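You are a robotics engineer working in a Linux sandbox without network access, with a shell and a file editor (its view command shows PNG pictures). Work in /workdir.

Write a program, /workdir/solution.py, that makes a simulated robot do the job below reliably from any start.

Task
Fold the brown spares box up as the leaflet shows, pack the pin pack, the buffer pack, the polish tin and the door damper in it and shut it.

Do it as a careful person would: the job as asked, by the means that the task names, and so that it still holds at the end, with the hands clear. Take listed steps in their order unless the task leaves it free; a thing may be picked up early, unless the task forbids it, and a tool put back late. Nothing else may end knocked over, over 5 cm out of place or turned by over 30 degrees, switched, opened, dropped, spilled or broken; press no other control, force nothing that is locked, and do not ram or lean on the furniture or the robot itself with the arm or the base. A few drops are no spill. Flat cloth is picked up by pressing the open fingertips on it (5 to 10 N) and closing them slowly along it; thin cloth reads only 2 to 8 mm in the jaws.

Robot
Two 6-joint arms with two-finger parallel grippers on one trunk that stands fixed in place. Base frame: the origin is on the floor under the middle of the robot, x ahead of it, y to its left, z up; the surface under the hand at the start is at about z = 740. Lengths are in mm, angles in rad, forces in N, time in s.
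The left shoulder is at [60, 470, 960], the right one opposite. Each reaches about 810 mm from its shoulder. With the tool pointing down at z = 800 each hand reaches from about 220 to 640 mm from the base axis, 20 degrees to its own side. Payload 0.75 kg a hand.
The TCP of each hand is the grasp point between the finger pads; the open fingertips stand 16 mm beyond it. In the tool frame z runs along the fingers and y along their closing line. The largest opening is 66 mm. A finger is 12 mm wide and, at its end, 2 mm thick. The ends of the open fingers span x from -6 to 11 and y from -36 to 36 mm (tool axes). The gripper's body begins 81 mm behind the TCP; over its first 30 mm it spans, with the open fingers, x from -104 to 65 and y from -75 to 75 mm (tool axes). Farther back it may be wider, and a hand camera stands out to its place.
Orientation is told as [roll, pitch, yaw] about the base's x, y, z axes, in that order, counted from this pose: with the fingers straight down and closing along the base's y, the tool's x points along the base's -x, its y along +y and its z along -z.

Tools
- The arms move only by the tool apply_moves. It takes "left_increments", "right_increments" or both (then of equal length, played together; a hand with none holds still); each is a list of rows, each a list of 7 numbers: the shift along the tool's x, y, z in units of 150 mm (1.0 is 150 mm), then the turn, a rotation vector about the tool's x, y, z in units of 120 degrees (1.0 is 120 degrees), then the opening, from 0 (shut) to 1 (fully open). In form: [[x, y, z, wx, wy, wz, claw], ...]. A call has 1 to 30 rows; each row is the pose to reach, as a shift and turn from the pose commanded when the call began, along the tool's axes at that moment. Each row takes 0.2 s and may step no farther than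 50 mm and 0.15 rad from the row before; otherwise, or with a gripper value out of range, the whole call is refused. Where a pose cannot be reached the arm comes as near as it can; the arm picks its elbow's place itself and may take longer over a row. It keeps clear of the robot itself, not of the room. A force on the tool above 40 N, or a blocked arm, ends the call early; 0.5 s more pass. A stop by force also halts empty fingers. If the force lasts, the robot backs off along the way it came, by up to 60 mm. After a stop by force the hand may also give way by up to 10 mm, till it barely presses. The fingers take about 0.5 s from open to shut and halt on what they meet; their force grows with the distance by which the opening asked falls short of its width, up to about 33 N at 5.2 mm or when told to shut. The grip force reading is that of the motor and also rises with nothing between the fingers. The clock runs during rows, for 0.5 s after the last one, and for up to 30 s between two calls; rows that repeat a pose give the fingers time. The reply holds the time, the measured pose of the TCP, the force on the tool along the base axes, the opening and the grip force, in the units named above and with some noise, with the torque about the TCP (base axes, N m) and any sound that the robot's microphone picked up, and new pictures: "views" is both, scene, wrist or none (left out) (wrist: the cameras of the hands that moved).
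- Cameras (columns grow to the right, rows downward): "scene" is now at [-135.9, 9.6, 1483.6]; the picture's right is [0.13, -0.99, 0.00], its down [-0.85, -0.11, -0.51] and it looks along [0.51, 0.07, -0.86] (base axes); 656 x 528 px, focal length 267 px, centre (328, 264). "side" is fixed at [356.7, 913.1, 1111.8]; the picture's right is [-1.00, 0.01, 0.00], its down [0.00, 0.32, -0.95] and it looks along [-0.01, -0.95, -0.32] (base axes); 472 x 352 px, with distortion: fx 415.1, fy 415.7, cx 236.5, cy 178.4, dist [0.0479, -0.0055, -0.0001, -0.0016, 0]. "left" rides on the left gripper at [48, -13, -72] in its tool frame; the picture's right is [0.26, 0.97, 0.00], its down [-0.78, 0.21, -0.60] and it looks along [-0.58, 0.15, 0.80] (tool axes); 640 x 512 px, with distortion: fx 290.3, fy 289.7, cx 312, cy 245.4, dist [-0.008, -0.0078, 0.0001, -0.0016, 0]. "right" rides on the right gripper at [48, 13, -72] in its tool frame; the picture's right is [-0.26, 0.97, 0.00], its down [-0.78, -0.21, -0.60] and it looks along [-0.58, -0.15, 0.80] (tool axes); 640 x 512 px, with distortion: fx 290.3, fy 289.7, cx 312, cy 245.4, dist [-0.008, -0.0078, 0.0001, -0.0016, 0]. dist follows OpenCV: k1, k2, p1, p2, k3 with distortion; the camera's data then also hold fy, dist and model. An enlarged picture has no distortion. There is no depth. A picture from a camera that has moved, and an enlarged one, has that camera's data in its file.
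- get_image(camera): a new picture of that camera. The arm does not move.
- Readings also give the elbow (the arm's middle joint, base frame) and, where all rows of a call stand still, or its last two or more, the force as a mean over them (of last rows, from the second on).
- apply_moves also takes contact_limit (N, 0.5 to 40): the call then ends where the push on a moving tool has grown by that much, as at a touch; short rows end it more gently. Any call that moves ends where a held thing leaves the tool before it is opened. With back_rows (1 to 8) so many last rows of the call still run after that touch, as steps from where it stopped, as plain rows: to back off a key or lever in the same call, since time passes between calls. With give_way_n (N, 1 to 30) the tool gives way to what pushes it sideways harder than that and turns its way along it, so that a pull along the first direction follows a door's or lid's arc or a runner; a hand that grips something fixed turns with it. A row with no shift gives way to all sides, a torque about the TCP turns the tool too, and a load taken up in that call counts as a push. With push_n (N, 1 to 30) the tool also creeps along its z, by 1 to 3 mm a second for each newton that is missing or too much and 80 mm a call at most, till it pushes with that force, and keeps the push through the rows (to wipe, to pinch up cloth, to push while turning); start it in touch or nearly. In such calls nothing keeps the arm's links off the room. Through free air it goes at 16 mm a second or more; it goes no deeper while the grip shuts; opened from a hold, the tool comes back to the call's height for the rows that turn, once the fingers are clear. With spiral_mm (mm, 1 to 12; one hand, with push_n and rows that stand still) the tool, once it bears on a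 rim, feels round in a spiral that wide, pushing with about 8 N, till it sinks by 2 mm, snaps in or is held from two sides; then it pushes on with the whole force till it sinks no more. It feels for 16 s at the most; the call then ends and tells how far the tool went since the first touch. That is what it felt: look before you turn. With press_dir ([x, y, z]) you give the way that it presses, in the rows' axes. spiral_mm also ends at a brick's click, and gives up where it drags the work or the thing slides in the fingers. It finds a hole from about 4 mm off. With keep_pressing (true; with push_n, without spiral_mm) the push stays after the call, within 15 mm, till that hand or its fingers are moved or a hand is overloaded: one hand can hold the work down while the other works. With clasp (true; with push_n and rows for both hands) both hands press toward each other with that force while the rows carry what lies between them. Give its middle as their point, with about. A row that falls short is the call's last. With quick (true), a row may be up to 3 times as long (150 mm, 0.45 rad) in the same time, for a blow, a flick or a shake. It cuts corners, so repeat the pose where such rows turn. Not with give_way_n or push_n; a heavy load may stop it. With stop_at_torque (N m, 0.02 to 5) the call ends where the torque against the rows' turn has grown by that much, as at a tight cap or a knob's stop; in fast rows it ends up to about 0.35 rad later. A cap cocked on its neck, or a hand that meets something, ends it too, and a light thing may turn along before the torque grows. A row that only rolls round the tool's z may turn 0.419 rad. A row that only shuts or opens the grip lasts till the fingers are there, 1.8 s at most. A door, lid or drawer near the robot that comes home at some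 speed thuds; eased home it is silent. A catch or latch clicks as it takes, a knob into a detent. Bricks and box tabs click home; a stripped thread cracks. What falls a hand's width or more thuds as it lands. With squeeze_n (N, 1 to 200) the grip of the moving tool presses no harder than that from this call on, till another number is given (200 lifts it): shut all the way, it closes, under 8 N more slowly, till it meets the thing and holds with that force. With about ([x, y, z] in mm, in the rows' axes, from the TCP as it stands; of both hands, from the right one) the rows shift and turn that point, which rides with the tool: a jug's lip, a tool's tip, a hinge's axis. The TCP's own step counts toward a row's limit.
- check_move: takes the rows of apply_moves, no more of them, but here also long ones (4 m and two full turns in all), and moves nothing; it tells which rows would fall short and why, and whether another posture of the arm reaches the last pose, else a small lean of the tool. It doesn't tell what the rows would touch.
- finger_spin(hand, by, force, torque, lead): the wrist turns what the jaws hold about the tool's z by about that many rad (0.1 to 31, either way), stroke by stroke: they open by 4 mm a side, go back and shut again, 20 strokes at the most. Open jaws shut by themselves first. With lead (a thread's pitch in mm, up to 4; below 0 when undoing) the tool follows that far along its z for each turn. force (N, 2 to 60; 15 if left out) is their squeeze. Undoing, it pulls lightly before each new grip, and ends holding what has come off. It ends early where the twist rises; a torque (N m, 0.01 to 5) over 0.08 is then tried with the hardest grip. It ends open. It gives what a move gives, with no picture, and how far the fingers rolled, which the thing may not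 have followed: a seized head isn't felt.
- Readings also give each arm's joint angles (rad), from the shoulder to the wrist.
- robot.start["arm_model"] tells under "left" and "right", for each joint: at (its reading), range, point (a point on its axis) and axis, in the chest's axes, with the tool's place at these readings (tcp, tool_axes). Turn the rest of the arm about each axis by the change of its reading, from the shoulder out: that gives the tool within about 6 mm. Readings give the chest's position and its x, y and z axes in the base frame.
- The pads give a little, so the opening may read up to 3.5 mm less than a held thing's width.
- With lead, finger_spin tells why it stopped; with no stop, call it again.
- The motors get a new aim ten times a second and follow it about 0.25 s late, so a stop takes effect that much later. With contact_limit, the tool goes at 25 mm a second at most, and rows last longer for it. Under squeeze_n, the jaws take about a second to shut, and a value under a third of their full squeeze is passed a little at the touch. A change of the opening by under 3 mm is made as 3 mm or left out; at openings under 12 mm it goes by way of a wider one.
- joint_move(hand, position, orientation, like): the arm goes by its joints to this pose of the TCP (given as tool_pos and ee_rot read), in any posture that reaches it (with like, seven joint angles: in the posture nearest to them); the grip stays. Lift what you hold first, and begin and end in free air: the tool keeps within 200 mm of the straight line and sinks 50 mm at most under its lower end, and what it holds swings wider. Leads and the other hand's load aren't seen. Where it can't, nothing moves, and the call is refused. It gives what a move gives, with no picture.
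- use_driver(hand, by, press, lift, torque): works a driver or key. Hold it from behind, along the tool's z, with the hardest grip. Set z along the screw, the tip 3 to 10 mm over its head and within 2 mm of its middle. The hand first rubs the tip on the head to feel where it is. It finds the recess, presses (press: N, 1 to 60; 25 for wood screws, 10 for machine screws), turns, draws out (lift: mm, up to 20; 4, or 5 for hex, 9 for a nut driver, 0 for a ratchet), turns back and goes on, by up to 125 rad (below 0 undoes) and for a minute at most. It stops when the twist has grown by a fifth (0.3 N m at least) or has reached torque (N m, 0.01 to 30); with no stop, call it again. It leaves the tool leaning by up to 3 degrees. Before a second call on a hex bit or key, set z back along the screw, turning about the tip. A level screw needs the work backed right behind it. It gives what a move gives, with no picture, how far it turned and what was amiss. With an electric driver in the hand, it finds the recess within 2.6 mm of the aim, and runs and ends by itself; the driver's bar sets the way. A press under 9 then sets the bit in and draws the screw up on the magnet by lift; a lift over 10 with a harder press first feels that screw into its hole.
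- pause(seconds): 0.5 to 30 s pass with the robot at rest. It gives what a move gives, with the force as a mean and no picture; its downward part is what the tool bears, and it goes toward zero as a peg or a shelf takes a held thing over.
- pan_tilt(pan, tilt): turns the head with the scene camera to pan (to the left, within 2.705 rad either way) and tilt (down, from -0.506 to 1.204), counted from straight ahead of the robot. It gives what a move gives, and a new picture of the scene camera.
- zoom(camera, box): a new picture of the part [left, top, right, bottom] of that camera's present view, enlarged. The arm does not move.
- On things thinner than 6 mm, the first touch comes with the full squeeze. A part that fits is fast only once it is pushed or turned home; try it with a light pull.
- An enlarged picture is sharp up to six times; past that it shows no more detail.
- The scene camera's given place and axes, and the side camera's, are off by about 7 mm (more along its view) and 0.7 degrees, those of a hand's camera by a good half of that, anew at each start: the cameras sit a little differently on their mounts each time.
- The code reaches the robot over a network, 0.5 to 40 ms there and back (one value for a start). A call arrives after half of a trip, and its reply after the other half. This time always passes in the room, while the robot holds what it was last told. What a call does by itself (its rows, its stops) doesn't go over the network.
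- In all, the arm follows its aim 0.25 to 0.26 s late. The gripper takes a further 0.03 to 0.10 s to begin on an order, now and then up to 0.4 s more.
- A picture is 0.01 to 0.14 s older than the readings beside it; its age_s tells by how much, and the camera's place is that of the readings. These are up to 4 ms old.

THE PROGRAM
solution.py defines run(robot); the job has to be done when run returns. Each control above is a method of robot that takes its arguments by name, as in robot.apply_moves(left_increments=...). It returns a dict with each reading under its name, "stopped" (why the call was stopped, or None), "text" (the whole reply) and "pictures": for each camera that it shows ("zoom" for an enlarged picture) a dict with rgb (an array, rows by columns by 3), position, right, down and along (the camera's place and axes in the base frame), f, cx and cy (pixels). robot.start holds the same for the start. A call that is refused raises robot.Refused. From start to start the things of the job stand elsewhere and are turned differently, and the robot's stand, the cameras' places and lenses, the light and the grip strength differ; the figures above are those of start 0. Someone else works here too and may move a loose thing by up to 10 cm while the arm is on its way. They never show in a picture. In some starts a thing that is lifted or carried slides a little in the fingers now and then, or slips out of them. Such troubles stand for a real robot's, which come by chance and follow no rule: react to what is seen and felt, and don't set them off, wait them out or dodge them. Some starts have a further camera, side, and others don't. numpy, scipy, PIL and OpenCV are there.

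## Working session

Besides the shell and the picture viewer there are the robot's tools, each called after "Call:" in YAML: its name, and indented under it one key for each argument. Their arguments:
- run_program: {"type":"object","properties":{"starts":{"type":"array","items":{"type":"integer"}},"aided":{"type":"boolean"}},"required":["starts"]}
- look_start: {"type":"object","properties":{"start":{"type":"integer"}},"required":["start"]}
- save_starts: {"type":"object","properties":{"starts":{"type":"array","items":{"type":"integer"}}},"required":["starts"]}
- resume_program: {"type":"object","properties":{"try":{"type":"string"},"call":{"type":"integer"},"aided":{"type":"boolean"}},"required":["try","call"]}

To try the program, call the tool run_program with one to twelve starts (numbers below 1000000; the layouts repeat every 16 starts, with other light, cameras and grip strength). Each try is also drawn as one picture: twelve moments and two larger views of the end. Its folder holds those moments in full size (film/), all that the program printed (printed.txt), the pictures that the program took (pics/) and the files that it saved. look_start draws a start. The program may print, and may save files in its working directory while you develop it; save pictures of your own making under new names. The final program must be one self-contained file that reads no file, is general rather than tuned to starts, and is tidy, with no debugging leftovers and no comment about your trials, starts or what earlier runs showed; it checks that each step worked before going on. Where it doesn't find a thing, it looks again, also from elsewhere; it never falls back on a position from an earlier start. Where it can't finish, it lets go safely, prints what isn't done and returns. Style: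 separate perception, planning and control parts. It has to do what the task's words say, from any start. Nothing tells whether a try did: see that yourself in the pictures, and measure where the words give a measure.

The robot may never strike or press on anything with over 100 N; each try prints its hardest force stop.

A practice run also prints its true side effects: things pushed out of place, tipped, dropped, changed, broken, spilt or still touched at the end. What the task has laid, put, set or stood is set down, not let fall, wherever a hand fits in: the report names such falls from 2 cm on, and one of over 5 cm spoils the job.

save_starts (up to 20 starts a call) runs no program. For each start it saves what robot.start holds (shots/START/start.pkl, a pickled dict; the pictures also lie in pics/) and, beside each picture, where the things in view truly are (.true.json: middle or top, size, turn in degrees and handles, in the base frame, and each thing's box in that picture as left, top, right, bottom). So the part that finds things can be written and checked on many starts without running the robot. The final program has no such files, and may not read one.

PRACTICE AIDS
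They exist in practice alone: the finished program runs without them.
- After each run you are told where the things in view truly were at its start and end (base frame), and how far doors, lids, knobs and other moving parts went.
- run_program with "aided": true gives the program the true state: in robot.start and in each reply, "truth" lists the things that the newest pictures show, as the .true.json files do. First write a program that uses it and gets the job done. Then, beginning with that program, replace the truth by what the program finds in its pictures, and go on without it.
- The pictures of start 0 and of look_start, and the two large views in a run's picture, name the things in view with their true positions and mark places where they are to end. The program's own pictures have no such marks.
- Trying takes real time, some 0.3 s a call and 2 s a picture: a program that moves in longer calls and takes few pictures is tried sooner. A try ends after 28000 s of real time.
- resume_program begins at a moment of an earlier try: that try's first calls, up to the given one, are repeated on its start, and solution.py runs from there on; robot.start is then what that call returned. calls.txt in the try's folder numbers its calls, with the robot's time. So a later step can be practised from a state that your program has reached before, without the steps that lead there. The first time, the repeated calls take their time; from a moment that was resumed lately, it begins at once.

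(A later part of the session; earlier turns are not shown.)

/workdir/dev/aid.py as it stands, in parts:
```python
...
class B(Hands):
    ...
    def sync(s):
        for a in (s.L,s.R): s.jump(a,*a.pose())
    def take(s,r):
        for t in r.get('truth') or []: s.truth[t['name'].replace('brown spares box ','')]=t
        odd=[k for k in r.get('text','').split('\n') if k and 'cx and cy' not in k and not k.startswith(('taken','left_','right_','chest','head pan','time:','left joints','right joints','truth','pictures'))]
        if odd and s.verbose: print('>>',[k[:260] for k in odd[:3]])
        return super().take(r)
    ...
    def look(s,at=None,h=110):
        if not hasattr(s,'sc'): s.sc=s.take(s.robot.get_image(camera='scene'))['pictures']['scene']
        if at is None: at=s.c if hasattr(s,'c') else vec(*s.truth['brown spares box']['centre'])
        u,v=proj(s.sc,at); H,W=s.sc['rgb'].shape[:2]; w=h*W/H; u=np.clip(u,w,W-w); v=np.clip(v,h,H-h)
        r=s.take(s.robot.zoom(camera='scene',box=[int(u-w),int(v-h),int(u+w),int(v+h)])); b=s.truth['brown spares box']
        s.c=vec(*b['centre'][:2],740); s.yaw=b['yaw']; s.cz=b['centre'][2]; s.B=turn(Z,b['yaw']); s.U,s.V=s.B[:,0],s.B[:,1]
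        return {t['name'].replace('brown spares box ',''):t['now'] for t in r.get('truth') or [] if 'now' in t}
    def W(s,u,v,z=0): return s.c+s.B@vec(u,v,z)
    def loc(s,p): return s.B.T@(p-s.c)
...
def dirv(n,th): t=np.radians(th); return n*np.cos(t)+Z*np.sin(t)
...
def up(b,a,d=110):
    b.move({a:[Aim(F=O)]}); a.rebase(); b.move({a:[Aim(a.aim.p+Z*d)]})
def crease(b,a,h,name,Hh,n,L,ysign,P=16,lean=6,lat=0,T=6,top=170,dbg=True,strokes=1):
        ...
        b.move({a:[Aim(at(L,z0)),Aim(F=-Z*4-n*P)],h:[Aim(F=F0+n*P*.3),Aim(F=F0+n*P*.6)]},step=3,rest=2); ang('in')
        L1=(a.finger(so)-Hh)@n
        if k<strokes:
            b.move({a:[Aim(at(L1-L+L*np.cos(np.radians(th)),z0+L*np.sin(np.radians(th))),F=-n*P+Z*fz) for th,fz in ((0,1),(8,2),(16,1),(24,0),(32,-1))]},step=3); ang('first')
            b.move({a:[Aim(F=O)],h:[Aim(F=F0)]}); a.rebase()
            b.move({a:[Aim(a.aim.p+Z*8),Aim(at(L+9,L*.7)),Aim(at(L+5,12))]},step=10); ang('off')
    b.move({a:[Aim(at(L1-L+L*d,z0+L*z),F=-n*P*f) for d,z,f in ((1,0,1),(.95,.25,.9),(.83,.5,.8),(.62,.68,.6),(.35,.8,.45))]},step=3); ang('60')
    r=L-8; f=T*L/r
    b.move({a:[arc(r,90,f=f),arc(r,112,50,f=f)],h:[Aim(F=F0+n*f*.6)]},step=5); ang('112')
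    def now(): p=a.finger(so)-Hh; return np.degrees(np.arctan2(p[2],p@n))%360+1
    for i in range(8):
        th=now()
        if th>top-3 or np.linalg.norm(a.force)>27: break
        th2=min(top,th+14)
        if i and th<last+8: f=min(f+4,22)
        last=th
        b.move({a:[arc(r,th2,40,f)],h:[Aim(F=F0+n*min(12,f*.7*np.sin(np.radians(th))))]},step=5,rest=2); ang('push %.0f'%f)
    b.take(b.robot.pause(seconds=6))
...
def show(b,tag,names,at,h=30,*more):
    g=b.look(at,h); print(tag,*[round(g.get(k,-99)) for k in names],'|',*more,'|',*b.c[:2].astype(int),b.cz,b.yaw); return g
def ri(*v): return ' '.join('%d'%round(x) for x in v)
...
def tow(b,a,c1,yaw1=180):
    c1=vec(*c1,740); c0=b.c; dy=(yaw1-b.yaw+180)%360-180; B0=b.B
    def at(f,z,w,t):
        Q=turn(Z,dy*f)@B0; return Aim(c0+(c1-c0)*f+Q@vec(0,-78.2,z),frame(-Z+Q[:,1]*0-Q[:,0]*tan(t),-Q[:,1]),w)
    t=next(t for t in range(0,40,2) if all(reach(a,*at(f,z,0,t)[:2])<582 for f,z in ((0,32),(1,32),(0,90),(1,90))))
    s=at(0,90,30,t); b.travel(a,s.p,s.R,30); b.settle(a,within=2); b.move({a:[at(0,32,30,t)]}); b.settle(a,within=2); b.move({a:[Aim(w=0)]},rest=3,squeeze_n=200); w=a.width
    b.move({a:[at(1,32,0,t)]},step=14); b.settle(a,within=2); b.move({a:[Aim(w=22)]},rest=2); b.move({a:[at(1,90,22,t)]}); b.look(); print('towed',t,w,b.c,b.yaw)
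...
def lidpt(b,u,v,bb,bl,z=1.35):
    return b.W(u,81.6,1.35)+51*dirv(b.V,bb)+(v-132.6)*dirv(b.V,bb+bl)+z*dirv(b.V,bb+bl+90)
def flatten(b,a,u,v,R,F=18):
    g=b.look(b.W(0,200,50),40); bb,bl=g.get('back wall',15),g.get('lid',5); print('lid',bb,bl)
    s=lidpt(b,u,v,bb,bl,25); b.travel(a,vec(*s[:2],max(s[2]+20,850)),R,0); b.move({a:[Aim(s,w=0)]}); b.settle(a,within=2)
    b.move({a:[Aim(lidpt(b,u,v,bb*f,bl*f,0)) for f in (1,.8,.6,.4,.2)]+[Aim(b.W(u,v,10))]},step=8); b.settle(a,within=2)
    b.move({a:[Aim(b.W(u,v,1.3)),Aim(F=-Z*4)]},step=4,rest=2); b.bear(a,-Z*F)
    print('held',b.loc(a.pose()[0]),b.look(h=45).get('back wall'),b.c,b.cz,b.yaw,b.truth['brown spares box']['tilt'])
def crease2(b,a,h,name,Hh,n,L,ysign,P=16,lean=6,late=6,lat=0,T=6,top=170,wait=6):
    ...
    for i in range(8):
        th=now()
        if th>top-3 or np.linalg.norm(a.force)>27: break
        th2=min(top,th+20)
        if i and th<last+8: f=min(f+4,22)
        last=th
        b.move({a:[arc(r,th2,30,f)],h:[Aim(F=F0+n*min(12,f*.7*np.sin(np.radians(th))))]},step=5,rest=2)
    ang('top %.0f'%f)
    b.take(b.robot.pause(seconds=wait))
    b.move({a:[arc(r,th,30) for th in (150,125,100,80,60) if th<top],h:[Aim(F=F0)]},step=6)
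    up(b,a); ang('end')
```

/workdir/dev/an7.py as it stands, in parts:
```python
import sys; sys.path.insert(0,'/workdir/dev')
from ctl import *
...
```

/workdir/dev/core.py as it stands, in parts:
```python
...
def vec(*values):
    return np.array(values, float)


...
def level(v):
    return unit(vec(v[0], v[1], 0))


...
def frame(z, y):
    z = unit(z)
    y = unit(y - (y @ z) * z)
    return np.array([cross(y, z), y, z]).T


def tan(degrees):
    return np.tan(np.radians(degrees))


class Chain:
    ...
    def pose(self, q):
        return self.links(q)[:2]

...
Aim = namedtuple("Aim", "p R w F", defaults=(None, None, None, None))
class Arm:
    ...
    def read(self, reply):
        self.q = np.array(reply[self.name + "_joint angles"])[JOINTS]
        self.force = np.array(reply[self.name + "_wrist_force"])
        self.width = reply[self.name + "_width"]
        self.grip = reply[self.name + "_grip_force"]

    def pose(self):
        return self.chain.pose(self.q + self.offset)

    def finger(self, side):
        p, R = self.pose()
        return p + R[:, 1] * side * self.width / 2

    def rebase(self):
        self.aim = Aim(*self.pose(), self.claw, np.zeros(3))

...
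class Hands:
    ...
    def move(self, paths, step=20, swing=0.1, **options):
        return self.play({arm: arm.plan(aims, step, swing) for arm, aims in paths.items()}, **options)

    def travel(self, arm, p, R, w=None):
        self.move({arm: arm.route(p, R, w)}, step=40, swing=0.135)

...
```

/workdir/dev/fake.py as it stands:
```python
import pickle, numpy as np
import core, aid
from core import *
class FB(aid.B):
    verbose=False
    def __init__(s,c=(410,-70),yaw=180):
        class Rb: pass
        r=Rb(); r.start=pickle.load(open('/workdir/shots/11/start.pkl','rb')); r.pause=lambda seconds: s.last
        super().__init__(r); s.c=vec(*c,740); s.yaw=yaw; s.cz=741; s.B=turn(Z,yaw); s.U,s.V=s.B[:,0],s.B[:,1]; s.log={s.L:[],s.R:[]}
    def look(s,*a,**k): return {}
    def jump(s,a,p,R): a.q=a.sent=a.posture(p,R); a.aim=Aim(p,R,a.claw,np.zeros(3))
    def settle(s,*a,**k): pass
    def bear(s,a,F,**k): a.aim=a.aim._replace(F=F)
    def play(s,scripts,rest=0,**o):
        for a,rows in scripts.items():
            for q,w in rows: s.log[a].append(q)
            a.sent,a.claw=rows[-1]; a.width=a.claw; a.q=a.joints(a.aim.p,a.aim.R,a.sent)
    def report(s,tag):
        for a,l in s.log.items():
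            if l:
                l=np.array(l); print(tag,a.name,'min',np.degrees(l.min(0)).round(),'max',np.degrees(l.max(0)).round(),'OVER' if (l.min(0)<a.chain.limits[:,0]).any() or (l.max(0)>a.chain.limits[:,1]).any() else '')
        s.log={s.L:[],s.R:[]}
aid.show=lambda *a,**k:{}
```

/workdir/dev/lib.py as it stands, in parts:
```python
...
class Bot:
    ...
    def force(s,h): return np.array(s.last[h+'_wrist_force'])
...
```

View /workdir/runs/040_start11/film.png

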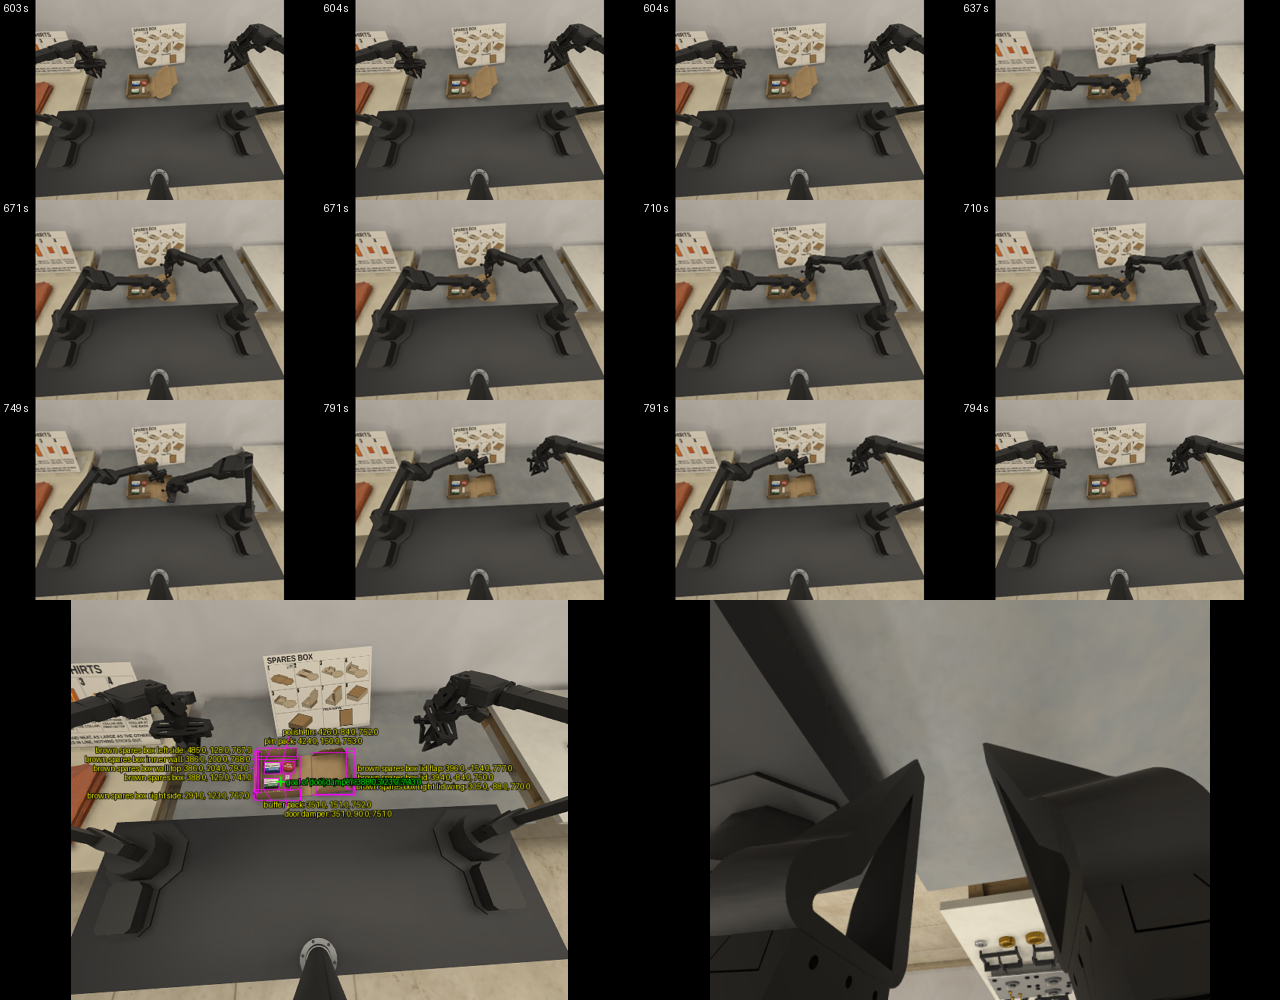

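```bash
cd /workdir; tail -1 runs/040_start11/calls.txt
```

```text
576 794.0 s zoom
```

```bash
cd /workdir; cat >> dev/aid.py <<'EOF'
ALL=('back wall','lid','lid flap','left lid wing','right lid wing','left back ear','right back ear')
def raise_lid(b,a):
    n=b.V; Hh=b.W(0,81.6,1.35); L=203.8; y=n*np.sign(n@Y); so=np.sign(y@n)
    def at(d,z,lean=12,F=O,w=66,side=1):
        R=frame(-Z-n*tan(lean),y); return Aim(Hh+n*d+Z*z-R[:,1]*so*w/2*side,R,w,F)
    def arc(r,th,lean,F=O): return at(r*np.cos(np.radians(th)),r*np.sin(np.radians(th)),lean,F)
    def ang(tag): p=a.finger(so)-Hh; show(b,tag,ALL,b.W(0,120,60),50,ri(p@n,p[2]),'F',ri(a.force@n,a.force[2]))
    s=at(L-8,110,-6,w=40,side=0); b.travel(a,s.p,s.R,40); b.move({a:[at(L-6,34,-6,w=40,side=0)]}); b.settle(a,within=2)
    b.move({a:[Aim(w=0)]},rest=4,squeeze_n=200); print(a.width)
    b.move({a:[at(L-16,58,-14,w=0),at(L-32,88,-22,w=0)]},step=8); ang('lifted')
    b.move({a:[Aim(w=50)]},rest=2); b.move({a:[at(L-32,130,0,w=66,side=0),at(L+15,90,25),at(L+15,8,40)]}); b.settle(a,within=2); ang('off')
    def carry(th,depth): e=L*dirv(X,th)-depth*dirv(X,47); return at(e[0],e[2],40)
    b.move({a:[at(L-10,4,40)]+[carry(th,d) for th,d in ((12,52),(20,50),(33,48),(47,45))]},step=10); ang('47')
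    b.move({a:[arc(r,th,l) for r,th,l in ((160,58,35),(158,70,30),(158,85,22),(158,100,20))]},step=12,rest=2); ang('up')
    b.move({a:[arc(r,th,l) for r,th,l in ((170,80,22),(170,65,30),(168,50,35),(178,38,40),(240,38,40))]}); ang('back')
def shut(b,a,h):
    n=b.V; y=n*np.sign(n@Y); Hh=b.W(0,81.6,1.35)
    def at(bb,bl,s,lean=40,off=3.5,F=O): return Aim(lidpt(b,0,132.6+s,bb,bl,-off),frame(-Z-n*tan(lean),y),0,F)
    def ang(tag): p=a.pose()[0]-Hh; show(b,tag,ALL,b.W(0,20,60),40,ri(p@n,p[2]),'F',ri(a.force@n,a.force[2]))
    b.move({a:[at(20,0,175,45),at(30,5,110,45,12)]})
    b.move({a:[at(45,10,90,45),at(70,10,75,45),at(90,10,70,45)]},step=10); ang('10')
    for bl,s,l in ((30,78,42),(50,90,40),(65,100,38),(75,108,36),(83,112,35),(89,115,35)):
        b.move({a:[at(90,bl,s,l,1.5)]},step=6,rest=1); ang(bl)
    b.bear(a,-Z*8); ang('8N'); b.bear(a,-Z*16); ang('16N')
    b.move({a:[Aim(F=O)]}); a.rebase(); b.move({a:[Aim(a.aim.p+Z*20)]},step=4); ang('20up'); b.move({a:[Aim(a.aim.p+Z*100+n*60)]},step=8); ang('free')
EOF
cat > solution.py <<'EOF'
import sys; sys.path.insert(0,'/workdir/dev')
from aid import *
def run(robot):
    b=B(robot); b.sync(); b.look(); L,R=b.L,b.R
    tow(b,L,(385,45))
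    pt=b.W(0,-79,54); Q=frame(b.V*tan(35)-Z,-b.V)
    b.travel(L,pt+Z*50,Q,0); b.move({L:[Aim(pt+Z*10,w=0)]}); b.settle(L)
    b.move({L:[Aim(pt),Aim(F=-Z*4)]},step=4,rest=2); b.bear(L,-Z*15); print(b.loc(L.pose()[0]))
    try:
        raise_lid(b,R); shut(b,R,L)
    except Blocked: up(b,R)
    b.travel(R,vec(330,-350,950),frame(-Z,X))
    up(b,L); b.travel(L,vec(330,330,950),frame(-Z,Y)); print(b.look(h=40))
EOF
cat > /tmp/t.py <<'EOF'
import sys; sys.path.insert(0,'/workdir/dev')
from fake import *
from aid import *
import aid
b=FB((385,45)); L,R=b.L,b.R
b.jump(L,vec(330,330,950),frame(-Z,Y)); b.jump(R,vec(330,-350,950),frame(-Z,X))
pt=b.W(0,-79,54); Q=frame(b.V*tan(35)-Z,-b.V)
b.travel(L,pt+Z*50,Q,0); b.move({L:[Aim(pt+Z*10,w=0)]}); b.report('h')
raise_lid(b,R); b.report('r'); shut(b,R,L); b.report('s')
EOF
python3 /tmp/t.py
```

```text
h left min [ 26.  -4. 107.   6.  36.  -8.] max [ 34.  27. 114.  56.  68.  25.] 
0.0
r right min [ 17.  -7.  59. -15.  38. -44.] max [ 52.  38. 122.  75.  78. 108.] 
s right min [ 11.   9.  65.  32.  37. -43.] max [ 52.  50. 124.  73.  52.  33.] 
```

Call:
resume_program:
  try: "040_start11"
  call: 576
  aided: true

```text
start 11: the program ran to its end; ended at 875 s after 64 calls; force stops 0; side effects: none; picture: runs/041_start11/film.png
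truly, at the start (base frame, mm): brown spares box middle [359.0, 10.0, 741.0], turned 178.0 degrees; pin pack middle [294.0, 256.0, 750.0], turned 78.0 degrees; brown spares box inside top [359.0, 9.0, 743.0], turned 178.0 degrees; buffer pack middle [474.0, 258.0, 749.0], turned 151.0 degrees; polish tin middle [575.0, 207.0, 749.0], turned -77.0 degrees; door damper middle [378.0, 284.0, 748.0], turned -62.0 degrees; brown spares box back wall middle [356.0, -97.0, 741.0], turned to -0.0 degrees (shut 90.0, open 0.0); brown spares box right side middle [237.0, 14.0, 741.0], turned to 0.0 degrees (shut 90.0, open 0.0); brown spares box front wall middle [362.0, 118.0, 741.0], turned to -0.0 degrees (shut 90.0, open 0.0); brown spares box left side middle [481.0, 7.0, 741.0], turned to 0.0 degrees (shut 90.0, open 0.0); brown spares box right back ear middle [234.0, -93.0, 741.0], turned to 0.0 degrees (shut 90.0, open 0.0); brown spares box wall top middle [363.0, 146.0, 741.0], turned to -0.0 degrees (shut 90.0, open 0.0); brown spares box left back ear middle [478.0, -100.0, 741.0], turned to 0.0 degrees (shut 90.0, open 0.0); brown spares box right front ear middle [240.0, 121.0, 741.0], turned to -0.0 degrees (shut 90.0, open 0.0); brown spares box left front ear middle [484.0, 114.0, 741.0], turned to -0.0 degrees (shut 90.0, open 0.0); brown spares box inner wall middle [363.0, 175.0, 741.0], turned to -0.0 degrees (shut 90.0, open 0.0)
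truly, at the end (base frame, mm): brown spares box middle [391.0, 48.0, 741.0], turned -179.0 degrees; pin pack middle [428.0, 73.0, 753.0], turned 91.0 degrees; brown spares box inside top [391.0, 47.0, 743.0], turned -179.0 degrees; buffer pack middle [354.0, 74.0, 752.0], turned 91.0 degrees; polish tin middle [427.0, 16.0, 752.0], turned -104.0 degrees; door damper middle [354.0, 13.0, 751.0], turned -179.0 degrees; brown spares box wall top middle [390.0, 127.0, 793.0], turned to 86.4 degrees (shut 90.0, open 0.0); brown spares box right front ear middle [322.0, 125.0, 767.0], turned to 89.6 degrees (shut 90.0, open 0.0); brown spares box front wall middle [390.0, 130.0, 767.0], turned to 89.4 degrees (shut 90.0, open 0.0); brown spares box inner wall middle [390.0, 123.0, 768.0], turned to 92.8 degrees (shut 90.0, open 0.0); brown spares box lid flap middle [393.0, -52.0, 933.0], turned to 88.8 degrees (shut 90.0, open 0.0); brown spares box lid middle [393.0, -70.0, 856.0], turned to 40.2 degrees (shut 90.0, open 0.0); brown spares box right lid wing middle [304.0, -53.0, 860.0], turned to 99.6 degrees (shut 90.0, open 0.0); brown spares box right side middle [294.0, 46.0, 767.0], turned to 89.1 degrees (shut 90.0, open 0.0); brown spares box left lid wing middle [481.0, -50.0, 860.0], turned to 102.2 degrees (shut 90.0, open 0.0); brown spares box back wall middle [393.0, -51.0, 761.0], turned to 47.8 degrees (shut 90.0, open 0.0)
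truly, parts that move: brown spares box back wall turns from 90 (shut) to 0 (open) degrees: -0 at the start, -0 to 91.4 on the way, 47.8 at the end; brown spares box right side turns from 90 (shut) to 0 (open) degrees: 0 at the start, 0 to 89.1 on the way, 89.1 at the end; brown spares box front wall turns from 90 (shut) to 0 (open) degrees: -0 at the start, -0 to 90.6 on the way, 89.4 at the end; brown spares box left side turns from 90 (shut) to 0 (open) degrees: 0 at the start, 0 to 89.1 on the way, 89.1 at the end; brown spares box right back ear turns from 90 (shut) to 0 (open) degrees: 0 at the start, 0 to 95.2 on the way, 95.2 at the end; brown spares box wall top turns from 90 (shut) to 0 (open) degrees: -0 at the start, -0 to 86.4 on the way, 86.4 at the end; brown spares box left back ear turns from 90 (shut) to 0 (open) degrees: 0 at the start, 0 to 93.9 on the way, 93.8 at the end; brown spares box right front ear turns from 90 (shut) to 0 (open) degrees: -0 at the start, -0 to 90.9 on the way, 89.6 at the end
towed 0 8.4 [387.  47. 740.] -180.0
[ -0.8 -79.5  54.3]
2.0
lifted -99 18 89 102 100 -99 -99 | 181 88 F 11 3 | 387 47 741.0 -180.0
off -99 6 89 102 100 -99 -99 | 218 7 F -1 2 | 387 47 741.0 -180.0
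47 -99 13 89 102 100 -99 -99 | 110 114 F 0 -4 | 387 47 742.0 -180.0
up -99 21 89 102 100 -99 -99 | -27 155 F 8 0 | 387 47 741.0 -180.0
back -99 8 89 102 100 -99 -99 | 189 146 F -2 -2 | 387 47 741.0 -180.0
10 84 17 89 102 100 94 -99 | -7 119 F 4 2 | 387 47 741.0 -180.0
30 91 28 89 102 100 94 -99 | -35 118 F 6 1 | 387 47 742.0 -180.0
50 91 48 89 102 100 94 -99 | -66 108 F 6 2 | 387 47 742.0 -180.0
65 91 63 89 102 100 -99 -99 | -88 93 F 6 2 | 387 47 741.0 -180.0
75 91 73 90 102 100 -99 -99 | -104 81 F 8 2 | 387 47 741.0 -180.0
83 91 72 90 102 100 -99 -99 | -111 83 F 18 16 | 388 47 742.0 -180.0
89 91 72 92 102 100 -99 -99 | -119 85 F 24 24 | 391 49 748.0 -179.0
8N 91 72 89 102 100 -99 -99 | -117 83 F 5 10 | 392 50 742.0 -179.0
16N 91 72 89 102 100 -99 -99 | -116 83 F 4 19 | 392 50 741.0 -179.0
20up 91 64 89 102 100 -99 -99 | -115 102 F 1 -2 | 392 50 741.0 -179.0
free -99 40 89 102 100 -99 -99 | -56 201 F -5 -1 | 392 50 741.0 -179.0
{'wall top': 86.4, 'right front ear': 89.6, 'front wall': 89.4, 'inner wall': 92.8, 'lid flap': 88.8, 'lid': 40.2, 'right lid wing': 99.6, 'right side': 89.1, 'left lid wing': 102.2, 'back wall': 47.8}
```

```bash
cd /workdir; tail -1 runs/041_start11/calls.txt; cat >> dev/aid.py <<'EOF'
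def shut(b,a,h):
    n=b.V; y=n*np.sign(n@Y); Hh=b.W(0,81.6,1.35)
    def at(bb,bl,s,lean=40,off=3.5,F=O): return Aim(lidpt(b,0,132.6+s,bb,bl,-off),frame(-Z-n*tan(lean),y),0,F)
    def ang(tag): p=a.pose()[0]-Hh; show(b,tag,ALL,b.W(0,20,60),40,ri(p@n,p[2]),'F',ri(a.force@n,a.force[2]),'h',ri(*b.loc(h.pose()[0])[1:],h.force@n))
    s=at(30,5,150,45,12); b.travel(a,s.p,s.R,0)
    b.move({a:[at(45,10,110,45),at(70,10,75,45),at(90,10,70,45)]},step=10); ang('10')
    b.move({a:[at(90,bl,s,l,1.5) for bl,s,l in ((30,78,42),(50,85,40),(60,90,38))]},step=6,rest=1); ang(60)
    b.move({h:[Aim(F=O)]}); h.rebase(); b.move({h:[Aim(b.W(0,-92,66)),Aim(b.W(0,-92,84))]},step=8); ang('let go')
    b.move({a:[at(90,67,93,38,1.5)]}); b.settle(h)
    b.move({h:[Aim(b.W(0,-64,84))]},step=4,rest=1); ang('tuck')
    b.move({a:[at(90,73,96,37,1.5),at(90,79,99,36,1.5)],h:[Aim(b.W(0,-68,71)),Aim(b.W(0,-72,63))]},step=4,rest=1); ang('in')
    b.move({h:[Aim(b.W(0,-95,66))]},step=8); ang('away')
    for bl,s,l in ((84,105,35),(89,110,35)):
        b.move({a:[at(90,bl,s,l,1.5)]},step=4,rest=1); ang(bl)
    b.bear(a,-Z*8); ang('8N'); b.bear(a,-Z*18); ang('18N')
    b.move({a:[Aim(F=O)]}); a.rebase(); b.move({a:[Aim(a.aim.p+Z*20)]},step=4); ang('20up'); b.move({a:[Aim(a.aim.p+Z*100+n*60)]},step=8); ang('free')
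EOF
cat > solution.py <<'EOF'
import sys; sys.path.insert(0,'/workdir/dev')
from aid import *
def run(robot):
    b=B(robot); b.sync(); b.look(); L,R=b.L,b.R
    pt=b.W(0,-79,54); Q=frame(b.V*tan(35)-Z,-b.V)
    b.travel(L,pt+Z*50,Q,0); b.move({L:[Aim(pt+Z*10,w=0)]}); b.settle(L)
    b.move({L:[Aim(pt),Aim(F=-Z*4)]},step=4,rest=2); b.bear(L,-Z*15); print(b.loc(L.pose()[0]))
    try:
        shut(b,R,L)
    except Blocked: up(b,R)
    b.travel(R,vec(330,-350,950),frame(-Z,X))
    up(b,L); b.travel(L,vec(330,330,950),frame(-Z,Y)); print(b.look(h=40))
EOF
```

```text
640 875.5 s zoom
```

Call:
resume_program:
  try: "041_start11"
  call: 640
  aided: true

```text
start 11: the program ran to its end; ended at 930 s after 47 calls; force stops 0; side effects: none; picture: runs/042_start11/film.png
truly, at the start (base frame, mm): brown spares box middle [359.0, 10.0, 741.0], turned 178.0 degrees; pin pack middle [294.0, 256.0, 750.0], turned 78.0 degrees; brown spares box inside top [359.0, 9.0, 743.0], turned 178.0 degrees; buffer pack middle [474.0, 258.0, 749.0], turned 151.0 degrees; polish tin middle [575.0, 207.0, 749.0], turned -77.0 degrees; door damper middle [378.0, 284.0, 748.0], turned -62.0 degrees; brown spares box back wall middle [356.0, -97.0, 741.0], turned to -0.0 degrees (shut 90.0, open 0.0); brown spares box right side middle [237.0, 14.0, 741.0], turned to 0.0 degrees (shut 90.0, open 0.0); brown spares box front wall middle [362.0, 118.0, 741.0], turned to -0.0 degrees (shut 90.0, open 0.0); brown spares box left side middle [481.0, 7.0, 741.0], turned to 0.0 degrees (shut 90.0, open 0.0); brown spares box right back ear middle [234.0, -93.0, 741.0], turned to 0.0 degrees (shut 90.0, open 0.0); brown spares box wall top middle [363.0, 146.0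, 741.0], turned to -0.0 degrees (shut 90.0, open 0.0); brown spares box left back ear middle [478.0, -100.0, 741.0], turned to 0.0 degrees (shut 90.0, open 0.0); brown spares box right front ear middle [240.0, 121.0, 741.0], turned to -0.0 degrees (shut 90.0, open 0.0); brown spares box left front ear middle [484.0, 114.0, 741.0], turned to -0.0 degrees (shut 90.0, open 0.0); brown spares box inner wall middle [363.0, 175.0, 741.0], turned to -0.0 degrees (shut 90.0, open 0.0)
truly, at the end (base frame, mm): brown spares box middle [392.0, 49.0, 741.0], turned -179.0 degrees; pin pack middle [428.0, 73.0, 753.0], turned 90.0 degrees; brown spares box inside top [392.0, 48.0, 743.0], turned -179.0 degrees; buffer pack middle [354.0, 75.0, 752.0], turned 91.0 degrees; polish tin middle [427.0, 16.0, 752.0], turned -104.0 degrees; door damper middle [354.0, 13.0, 751.0], turned -180.0 degrees; brown spares box wall top middle [390.0, 128.0, 793.0], turned to 86.4 degrees (shut 90.0, open 0.0); brown spares box right front ear middle [323.0, 127.0, 767.0], turned to 89.6 degrees (shut 90.0, open 0.0); brown spares box front wall middle [390.0, 131.0, 767.0], turned to 89.5 degrees (shut 90.0, open 0.0); brown spares box inner wall middle [390.0, 124.0, 768.0], turned to 92.8 degrees (shut 90.0, open 0.0); brown spares box lid flap middle [392.0, 4.0, 917.0], turned to 101.9 degrees (shut 90.0, open 0.0); brown spares box lid middle [393.0, -39.0, 855.0], turned to 55.5 degrees (shut 90.0, open 0.0); brown spares box right side middle [295.0, 48.0, 767.0], turned to 89.8 degrees (shut 90.0, open 0.0); brown spares box right lid wing middle [304.0, -21.0, 852.0], turned to 99.6 degrees (shut 90.0, open 0.0); brown spares box back wall middle [393.0, -48.0, 762.0], turned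 to 53.0 degrees (shut 90.0, open 0.0); brown spares box left side middle [488.0, 51.0, 767.0], turned to 89.7 degrees (shut 90.0, open 0.0)
truly, parts that move: brown spares box back wall turns from 90 (shut) to 0 (open) degrees: -0 at the start, -0 to 91.4 on the way, 53 at the end; brown spares box right side turns from 90 (shut) to 0 (open) degrees: 0 at the start, 0 to 89.8 on the way, 89.8 at the end; brown spares box front wall turns from 90 (shut) to 0 (open) degrees: -0 at the start, -0 to 90.6 on the way, 89.5 at the end; brown spares box left side turns from 90 (shut) to 0 (open) degrees: 0 at the start, 0 to 89.7 on the way, 89.7 at the end; brown spares box right back ear turns from 90 (shut) to 0 (open) degrees: 0 at the start, 0 to 95.2 on the way, 95.2 at the end; brown spares box wall top turns from 90 (shut) to 0 (open) degrees: -0 at the start, -0 to 86.4 on the way, 86.4 at the end; brown spares box left back ear turns from 90 (shut) to 0 (open) degrees: 0 at the start, 0 to 93.9 on the way, 93.8 at the end; brown spares box right front ear turns from 90 (shut) to 0 (open) degrees: -0 at the start, -0 to 90.9 on the way, 89.6 at the end
[ -1.9 -78.9  53.9]
10 65 47 89 102 100 94 -99 | -8 120 F 5 1 h -79 54 -3 | 392 48 741.0 -179.0
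60 90 59 89 102 100 94 -99 | -76 94 F 5 1 h -79 54 -2 | 392 48 741.0 -179.0
let go 91 59 89 102 100 94 -99 | -76 95 F 5 1 h -92 84 1 | 392 48 741.0 -179.0
tuck 91 66 105 102 100 -99 -99 | -85 87 F 3 2 h -66 83 -3 | 392 48 741.0 -179.0
in 91 78 102 102 100 -99 -99 | -96 70 F 4 2 h -72 64 1 | 392 49 741.0 -179.0
away 91 78 102 102 100 -99 -99 | -96 70 F 5 2 h -94 67 3 | 392 49 741.0 -179.0
84 91 83 102 102 100 -99 -99 | -105 63 F 6 2 h -95 67 2 | 392 49 741.0 -179.0
89 91 88 102 102 100 -99 -99 | -111 54 F 5 2 h -95 67 2 | 392 49 741.0 -179.0
8N 91 92 102 102 100 -99 -99 | -110 46 F 5 5 h -95 68 2 | 392 49 741.0 -179.0
18N 91 92 102 102 100 -99 -99 | -110 45 F 3 18 h -95 68 2 | 392 49 741.0 -179.0
20up -99 84 102 102 100 -99 -99 | -110 65 F 0 -2 h -95 68 2 | 392 49 741.0 -179.0
free -99 57 102 102 100 -99 -99 | -49 163 F -4 -2 h -95 69 2 | 392 49 741.0 -179.0
{'wall top': 86.4, 'right front ear': 89.6, 'front wall': 89.5, 'inner wall': 92.8, 'lid flap': 101.9, 'lid': 55.5, 'right side': 89.8, 'right lid wing': 99.6, 'back wall': 53.0, 'left side': 89.7}
```

```bash
cd /workdir
python3 - <<'EOF'
s=open('dev/aid.py').read()
s=s.replace("""    b.move({a:[arc(r,90,f=f),arc(r,112,50,f=f)],h:[Aim(F=F0+n*f*.6)]},step=5)
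    def now""","""    b.move({a:[arc(r,90,f=f),arc(r,min(top,112),50,f=f)],h:[Aim(F=F0+n*f*.6)]},step=5)
    def now""")
s=s.replace("""    b.take(b.robot.pause(seconds=wait))""","""    if wait: b.take(b.robot.pause(seconds=wait))""")
s=s.replace("""    s=at(L-8,110,-6,w=40,side=0); b.travel(a,s.p,s.R,40); b.move({a:[at(L-6,34,-6,w=40,side=0)]}); b.settle(a,within=2)""","""    s=at(L+30,110,15,w=50,side=0); b.travel(a,s.p,s.R,50); b.move({a:[at(L+7,30,15,w=50,side=0)]}); b.settle(a,within=2)""")
s=s.replace("""b.move({a:[at(L-16,58,-14,w=0),at(L-32,88,-22,w=0)]},step=8)""","""b.move({a:[at(L-1,56,6,w=0),at(L-13,86,-3,w=0)]},step=8)""")
s=s.replace("""b.move({a:[at(L-32,130,0,w=66,side=0),at(L+15,90,25),at(L+15,8,40)]})""","""b.move({a:[at(L-13,130,5,w=66,side=0),at(L+35,90,25),at(L+30,8,40)]})""")
s+='''
def flappt(b,bl,al,r,off=3.3): return lidpt(b,0,285.4,91,bl-1,0)+r*dirv(b.V,90+bl+al)-off*dirv(b.V,180+bl+al)
def shut(b,a,h):
    n=b.V; y=n*np.sign(n@Y); Hh=b.W(0,81.6,1.35)
    def at(bb,bl,s,lean=40,off=3.5,F=O): return Aim(lidpt(b,0,132.6+s,bb,bl,-off),frame(-Z-n*tan(lean),y),0,F)
    def ang(tag): p=a.pose()[0]-Hh; show(b,tag,ALL[:3],b.W(0,20,60),40,ri(p@n,p[2]),'F',ri(a.force@n,a.force[2]),'h',ri(*b.loc(h.pose()[0])[1:],h.force@n))
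    s=at(30,5,150,45,12); b.travel(a,s.p,s.R,0)
    b.move({a:[at(45,10,110,45),at(70,10,75,45),at(90,10,70,45)]},step=10)
    b.move({a:[at(90,bl,s,l,1.5) for bl,s,l in ((30,78,42),(50,85,40))]},step=6,rest=1); ang(50)
    b.move({h:[Aim(F=O)]}); h.rebase(); b.move({h:[Aim(b.W(0,-110,70)),Aim(b.W(0,-110,115))]},step=12)
    b.move({a:[at(90,61,90,38,1.5)]},step=6); b.settle(h); ang('let go')
    b.move({h:[Aim(flappt(b,60,al,32)) for al in (45,65,85)]},step=5,rest=1); ang('85')
    b.move({h:[Aim(flappt(b,60,103,32))]},step=4,rest=1); ang('103')
    b.move({a:[at(90,bl+1,s,37,1.5) for bl,s in ((66,93),(73,96),(79,99))],h:[Aim(flappt(b,*k)) for k in ((66,106,30),(73,104,27),(79,98,19))]},step=4,rest=1); ang('in')
    b.move({h:[Aim(b.W(0,-95,66))]},step=8); ang('away')
    for bl,s,l in ((84,105,35),(89,110,35)):
        b.move({a:[at(90,bl,s,l,1.5)]},step=4,rest=1); ang(bl)
    b.bear(a,-Z*10); ang('10N'); b.take(b.robot.pause(seconds=8))
    b.move({a:[Aim(F=O)]}); a.rebase(); b.move({a:[Aim(a.aim.p+Z*20)]},step=4); ang('20up'); b.move({a:[Aim(a.aim.p+Z*100+n*60)]},step=8); ang('free')
'''
open('dev/aid.py','w').write(s)
EOF
cat > solution.py <<'EOF'
import sys; sys.path.insert(0,'/workdir/dev')
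from aid import *
def run(robot):
    b=B(robot); b.sync(); b.look(); L,R=b.L,b.R
    d=level(b.W(45,200)-L.shoulder)
    flatten(b,L,45,200,frame(d*tan(27)-Z,d))
    crease2(b,R,L,'lid flap',b.W(-45,285.4),b.V,42.6,Y,lean=8,late=20,top=102,wait=0)
    crease2(b,R,L,'left lid wing',b.W(-92.3,225),-b.U,42.7,X,top=168)
    b.travel(R,vec(330,-350,950),frame(-Z,X))
    up(b,L)
    flatten(b,L,-40,205,frame(-Y*tan(32)-Z,Y))
    crease2(b,R,L,'right lid wing',b.W(92.3,225),b.U,42.7,X,top=168)
    b.travel(R,vec(330,-350,950),frame(-Z,X))
    up(b,L); b.look()
    tow(b,L,(385,45))
    pt=b.W(0,-79,54); Q=frame(b.V*tan(35)-Z,-b.V)
    b.travel(L,pt+Z*50,Q,0); b.move({L:[Aim(pt+Z*10,w=0)]}); b.settle(L)
    b.move({L:[Aim(pt),Aim(F=-Z*4)]},step=4,rest=2); b.bear(L,-Z*15); print(b.loc(L.pose()[0]))
    try:
        raise_lid(b,R); shut(b,R,L)
    except Blocked: up(b,R)
    b.travel(R,vec(330,-350,950),frame(-Z,X))
    up(b,L); b.travel(L,vec(330,330,950),frame(-Z,Y)); print(b.look(h=40)); robot.pause(seconds=20); print(b.look(h=30))
EOF
```

```text
(no output)
```

Call:
resume_program:
  try: "038_start11"
  call: 454
  aided: true

```text
start 11: the program ran to its end; ended at 947 s after 204 calls; force stops 0; side effects: spares box flap is still touched; picture: runs/043_start11/film.png
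truly, at the start (base frame, mm): brown spares box middle [359.0, 10.0, 741.0], turned 178.0 degrees; pin pack middle [294.0, 256.0, 750.0], turned 78.0 degrees; brown spares box inside top [359.0, 9.0, 743.0], turned 178.0 degrees; buffer pack middle [474.0, 258.0, 749.0], turned 151.0 degrees; polish tin middle [575.0, 207.0, 749.0], turned -77.0 degrees; door damper middle [378.0, 284.0, 748.0], turned -62.0 degrees; brown spares box back wall middle [356.0, -97.0, 741.0], turned to -0.0 degrees (shut 90.0, open 0.0); brown spares box right side middle [237.0, 14.0, 741.0], turned to 0.0 degrees (shut 90.0, open 0.0); brown spares box front wall middle [362.0, 118.0, 741.0], turned to -0.0 degrees (shut 90.0, open 0.0); brown spares box left side middle [481.0, 7.0, 741.0], turned to 0.0 degrees (shut 90.0, open 0.0); brown spares box right back ear middle [234.0, -93.0, 741.0], turned to 0.0 degrees (shut 90.0, open 0.0); brown spares box wall top middle [363.0, 146.0, 741.0], turned to -0.0 degrees (shut 90.0, open 0.0); brown spares box left back ear middle [478.0, -100.0, 741.0], turned to 0.0 degrees (shut 90.0, open 0.0); brown spares box right front ear middle [240.0, 121.0, 741.0], turned to -0.0 degrees (shut 90.0, open 0.0); brown spares box left front ear middle [484.0, 114.0, 741.0], turned to -0.0 degrees (shut 90.0, open 0.0); brown spares box inner wall middle [363.0, 175.0, 741.0], turned to -0.0 degrees (shut 90.0, open 0.0)
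truly, at the end (base frame, mm): brown spares box middle [556.0, -330.0, 764.0], turned 90.0 degrees; pin pack middle [597.0, -383.0, 763.0], turned -2.0 degrees; brown spares box inside top [554.0, -330.0, 765.0], turned 90.0 degrees; buffer pack middle [601.0, -303.0, 780.0], turned 0.0 degrees; polish tin middle [559.0, -341.0, 773.0], turned 99.0 degrees; door damper middle [572.0, -270.0, 787.0], turned 57.0 degrees; brown spares box lid flap middle [349.0, -369.0, 941.0], turned to 30.3 degrees (shut 90.0, open 0.0); brown spares box lid middle [392.0, -350.0, 858.0], turned to 20.1 degrees (shut 90.0, open 0.0); brown spares box left lid wing middle [406.0, -439.0, 851.0], turned to 102.3 degrees (shut 90.0, open 0.0); brown spares box right lid wing middle [407.0, -267.0, 890.0], turned to 101.1 degrees (shut 90.0, open 0.0); brown spares box back wall middle [454.0, -333.0, 780.0], turned to 36.1 degrees (shut 90.0, open 0.0); brown spares box left back ear middle [479.0, -402.0, 775.0], turned to 92.9 degrees (shut 90.0, open 0.0); brown spares box right back ear middle [481.0, -268.0, 805.0], turned to 94.4 degrees (shut 90.0, open 0.0); brown spares box left side middle [556.0, -430.0, 768.0], turned to 89.1 degrees (shut 90.0, open 0.0); brown spares box right side middle [557.0, -241.0, 810.0], turned to 89.1 degrees (shut 90.0, open 0.0); brown spares box wall top middle [635.0, -341.0, 813.0], turned to 87.7 degrees (shut 90.0, open 0.0)
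truly, parts that move: brown spares box back wall turns from 90 (shut) to 0 (open) degrees: -0 at the start, -0 to 36.5 on the way, 36.1 at the end; brown spares box right side turns from 90 (shut) to 0 (open) degrees: 0 at the start, 0 to 89.1 on the way, 89.1 at the end; brown spares box front wall turns from 90 (shut) to 0 (open) degrees: -0 at the start, -0 to 90.5 on the way, 89.4 at the end; brown spares box left side turns from 90 (shut) to 0 (open) degrees: 0 at the start, 0 to 89.2 on the way, 89.1 at the end; brown spares box right back ear turns from 90 (shut) to 0 (open) degrees: 0 at the start, 0 to 95.1 on the way, 94.4 at the end; brown spares box wall top turns from 90 (shut) to 0 (open) degrees: -0 at the start, -0 to 87.8 on the way, 87.7 at the end; brown spares box left back ear turns from 90 (shut) to 0 (open) degrees: 0 at the start, 0 to 93.6 on the way, 92.9 at the end; brown spares box right front ear turns from 90 (shut) to 0 (open) degrees: -0 at the start, -0 to 90.9 on the way, 89.6 at the end
| 317 526 745.0 175.0
IK fails right [356.8 501.6 811. ] 277.62600891074356
IK fails right [354.5 504.5 810.6] 281.73859389456965
IK fails right [352.1 507.5 810.2] 284.3344176798329
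IK fails right [349.7 510.4 809.9] 286.8227802837862
IK fails right [347.4 513.4 809.5] 289.31397656435695
IK fails right [345.  516.3 809.1] 291.81705688228897
IK fails right [342.6 519.2 808.7] 294.3327026881392
IK fails right [340.3 522.2 808.3] 296.8608730229753
IK fails right [337.9 525.1 807.9] 299.40146212577554
IK fails right [335.5 528.  807.5] 301.95435805924444
IK fails right [333.2 531.  807.1] 304.51944813503155
IK fails right [330.8 533.9 806.8] 307.09661946376286
IK fails right [328.4 536.8 806.4] 309.6857590448575
IK fails right [326.1 539.8 806. ] 312.2867538109854
IK fails right [323.7 542.7 805.6] 314.8994906670064
IK fails right [321.3 545.6 805.2] 317.5238565275441
IK fails right [319.  548.6 804.8] 320.1597383533708
>> ['right hand out of reach, approached as far as the arm can: row 2 (row 2: joint 2 at its end (1 is at the shoulder); short by 10.0 mm and 0.017 rad)']
84 -99 14 8 | -288 130 F 2 0 h -77 66 1 | 314 517 746.0 175.0
IK fails right [319.  548.6 804.8] 318.64867986365437
IK fails right [318.1 547.5 801.8] 319.97578118809906
IK fails right [317.3 546.4 798.8] 319.04198662333795
IK fails right [316.5 545.2 795.8] 317.85790098803795
89 -99 14 18 | -283 107 F -2 1 h -87 67 1 | 310 524 744.0 175.0
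>> ['right hand out of reach, approached as far as the arm can: row 1 (row 1: joint 2 at its end (1 is at the shoulder); short by 26.0 mm and 0.052 rad)']
>> ['right hand out of reach, approached as far as the arm can: row 1 (row 1: joint 2 at its end (1 is at the shoulder); short by 12.0 mm and 0.017 rad)']
10N -99 7 45 | -261 35 F -5 0 h -81 68 0 | 308 521 742.0 174.0
IK fails right [279.4 223.6 776.2] 5.5689307626320215
IK fails right [279.4 223.6 776.2] 5.56954335831756
IK fails right [279.4 223.6 776.2] 5.569544444120083
20up -99 17 4 | -270 136 F -2 0 h -85 69 0 | 301 494 744.0 176.0
free 28 15 -8 | -183 201 F -8 -2 h -112 69 0 | 325 373 757.0 177.0
{'lid flap': 30.9, 'lid': 20.2, 'left lid wing': 102.3, 'right lid wing': 101.1, 'back wall': 36.4, 'left back ear': 92.9, 'right back ear': 94.5, 'left side': 89.1, 'right side': 89.1, 'wall top': 87.7}
{'lid flap': 30.3, 'lid': 20.1, 'left lid wing': 102.3, 'right lid wing': 101.1, 'back wall': 36.1, 'left back ear': 92.9, 'right back ear': 94.4, 'left side': 89.1, 'right side': 89.1, 'wall top': 87.7}
```

```bash
cd /workdir; grep -v "IK fails" runs/043_start11/printed.txt | cut -c1-220 | head -40
```

```text
lid 28.4 5
held [ 44.5 203.3   3.5] -0.0 [390. 124. 740.] 742.0 -180.0 0
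first 49 0 0 | 25 28 F 6 -1 h 1 6 15 | 383 126 742.0 -178.0
off 23 0 0 | 49 11 F 2 2 h 0 0 19 | 383 126 742.0 -178.0
60 96 0 0 | -5 32 F 7 -1 h 2 6 14 | 382 126 742.0 -178.0
top 7 108 0 0 | -14 33 F -1 -2 h 1 0 15 | 382 126 742.0 -178.0
end 57 0 0 | 19 138 F -1 -2 h 1 -4 14 | 382 126 742.0 -178.0
first 32 0 0 | 37 21 F 19 1 h -8 -3 14 | 384 128 742.0 -178.0
off 11 0 0 | 48 10 F 0 2 h 0 1 15 | 384 128 742.0 -178.0
60 75 0 0 | 15 31 F 11 0 h -7 -5 14 | 386 128 742.0 -178.0
top 7 172 0 0 | -38 6 F -1 22 h 3 -4 14 | 386 128 742.0 -178.0
end 102 0 0 | 18 140 F 0 -2 h 2 -1 16 | 386 128 742.0 -178.0
lid 1.6 3.3
held [-39.7 207.1   2.4] -0.0 [386. 128. 740.] 742.0 -178.0 0
first 30 0 0 | 37 20 F 18 1 h 7 2 18 | 386 128 742.0 -178.0
off 10 0 0 | 47 11 F 3 2 h 0 0 18 | 386 128 742.0 -178.0
60 78 0 0 | 9 33 F 6 0 h 5 6 21 | 386 128 742.0 -178.0
top 7 172 0 0 | -34 6 F 5 9 h -1 5 17 | 386 127 742.0 -178.0
end 101 0 0 | 17 138 F 0 -3 h -3 4 18 | 386 127 742.0 -178.0
towed 0 8.6 [387.  46. 740.] -180.0
[  1.  -77.6  53.7]
1.8
lifted -99 8 69 102 101 -99 -99 | 191 87 F 3 0 | 387 44 741.0 180.0
off -99 7 56 102 101 -99 -99 | 233 7 F 0 0 | 387 44 741.0 180.0
47 -99 13 57 102 101 -99 -99 | 108 113 F -1 -4 | 387 44 742.0 180.0
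up -99 19 56 102 101 -99 -99 | -25 156 F 8 0 | 387 44 741.0 180.0
back -99 8 54 102 101 -99 -99 | 188 146 F -2 0 | 387 44 741.0 180.0
50 14 16 21 | -63 105 F 7 1 h -85 42 -1 | 374 303 744.0 -178.0
let go 8 12 33 | -235 77 F 4 1 h -109 116 1 | 356 485 741.0 177.0
85 -99 12 33 | -236 76 F 2 1 h -75 103 -1 | 356 486 741.0 177.0
103 -99 12 33 | -236 77 F 2 0 h -65 98 -3 | 356 486 741.0 177.0
in -99 15 1 | -290 146 F 0 2 h -76 60 1 | 318 507 747.0 175.0
away -99 14 16 | -285 108 F -7 -2 h -95 66 1 | 317 526 745.0 175.0
>> ['right hand out of reach, approached as far as the arm can: row 2 (row 2: joint 2 at its end (1 is at the shoulder); short by 10.0 mm and 0.017 rad)']
84 -99 14 8 | -288 130 F 2 0 h -77 66 1 | 314 517 746.0 175.0
89 -99 14 18 | -283 107 F -2 1 h -87 67 1 | 310 524 744.0 175.0
>> ['right hand out of reach, approached as far as the arm can: row 1 (row 1: joint 2 at its end (1 is at the shoulder); short by 26.0 mm and 0.052 rad)']
>> ['right hand out of reach, approached as far as the arm can: row 1 (row 1: joint 2 at its end (1 is at the shoulder); short by 12.0 mm and 0.017 rad)']
10N -99 7 45 | -261 35 F -5 0 h -81 68 0 | 308 521 742.0 174.0
20up -99 17 4 | -270 136 F -2 0 h -85 69 0 | 301 494 744.0 176.0
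```

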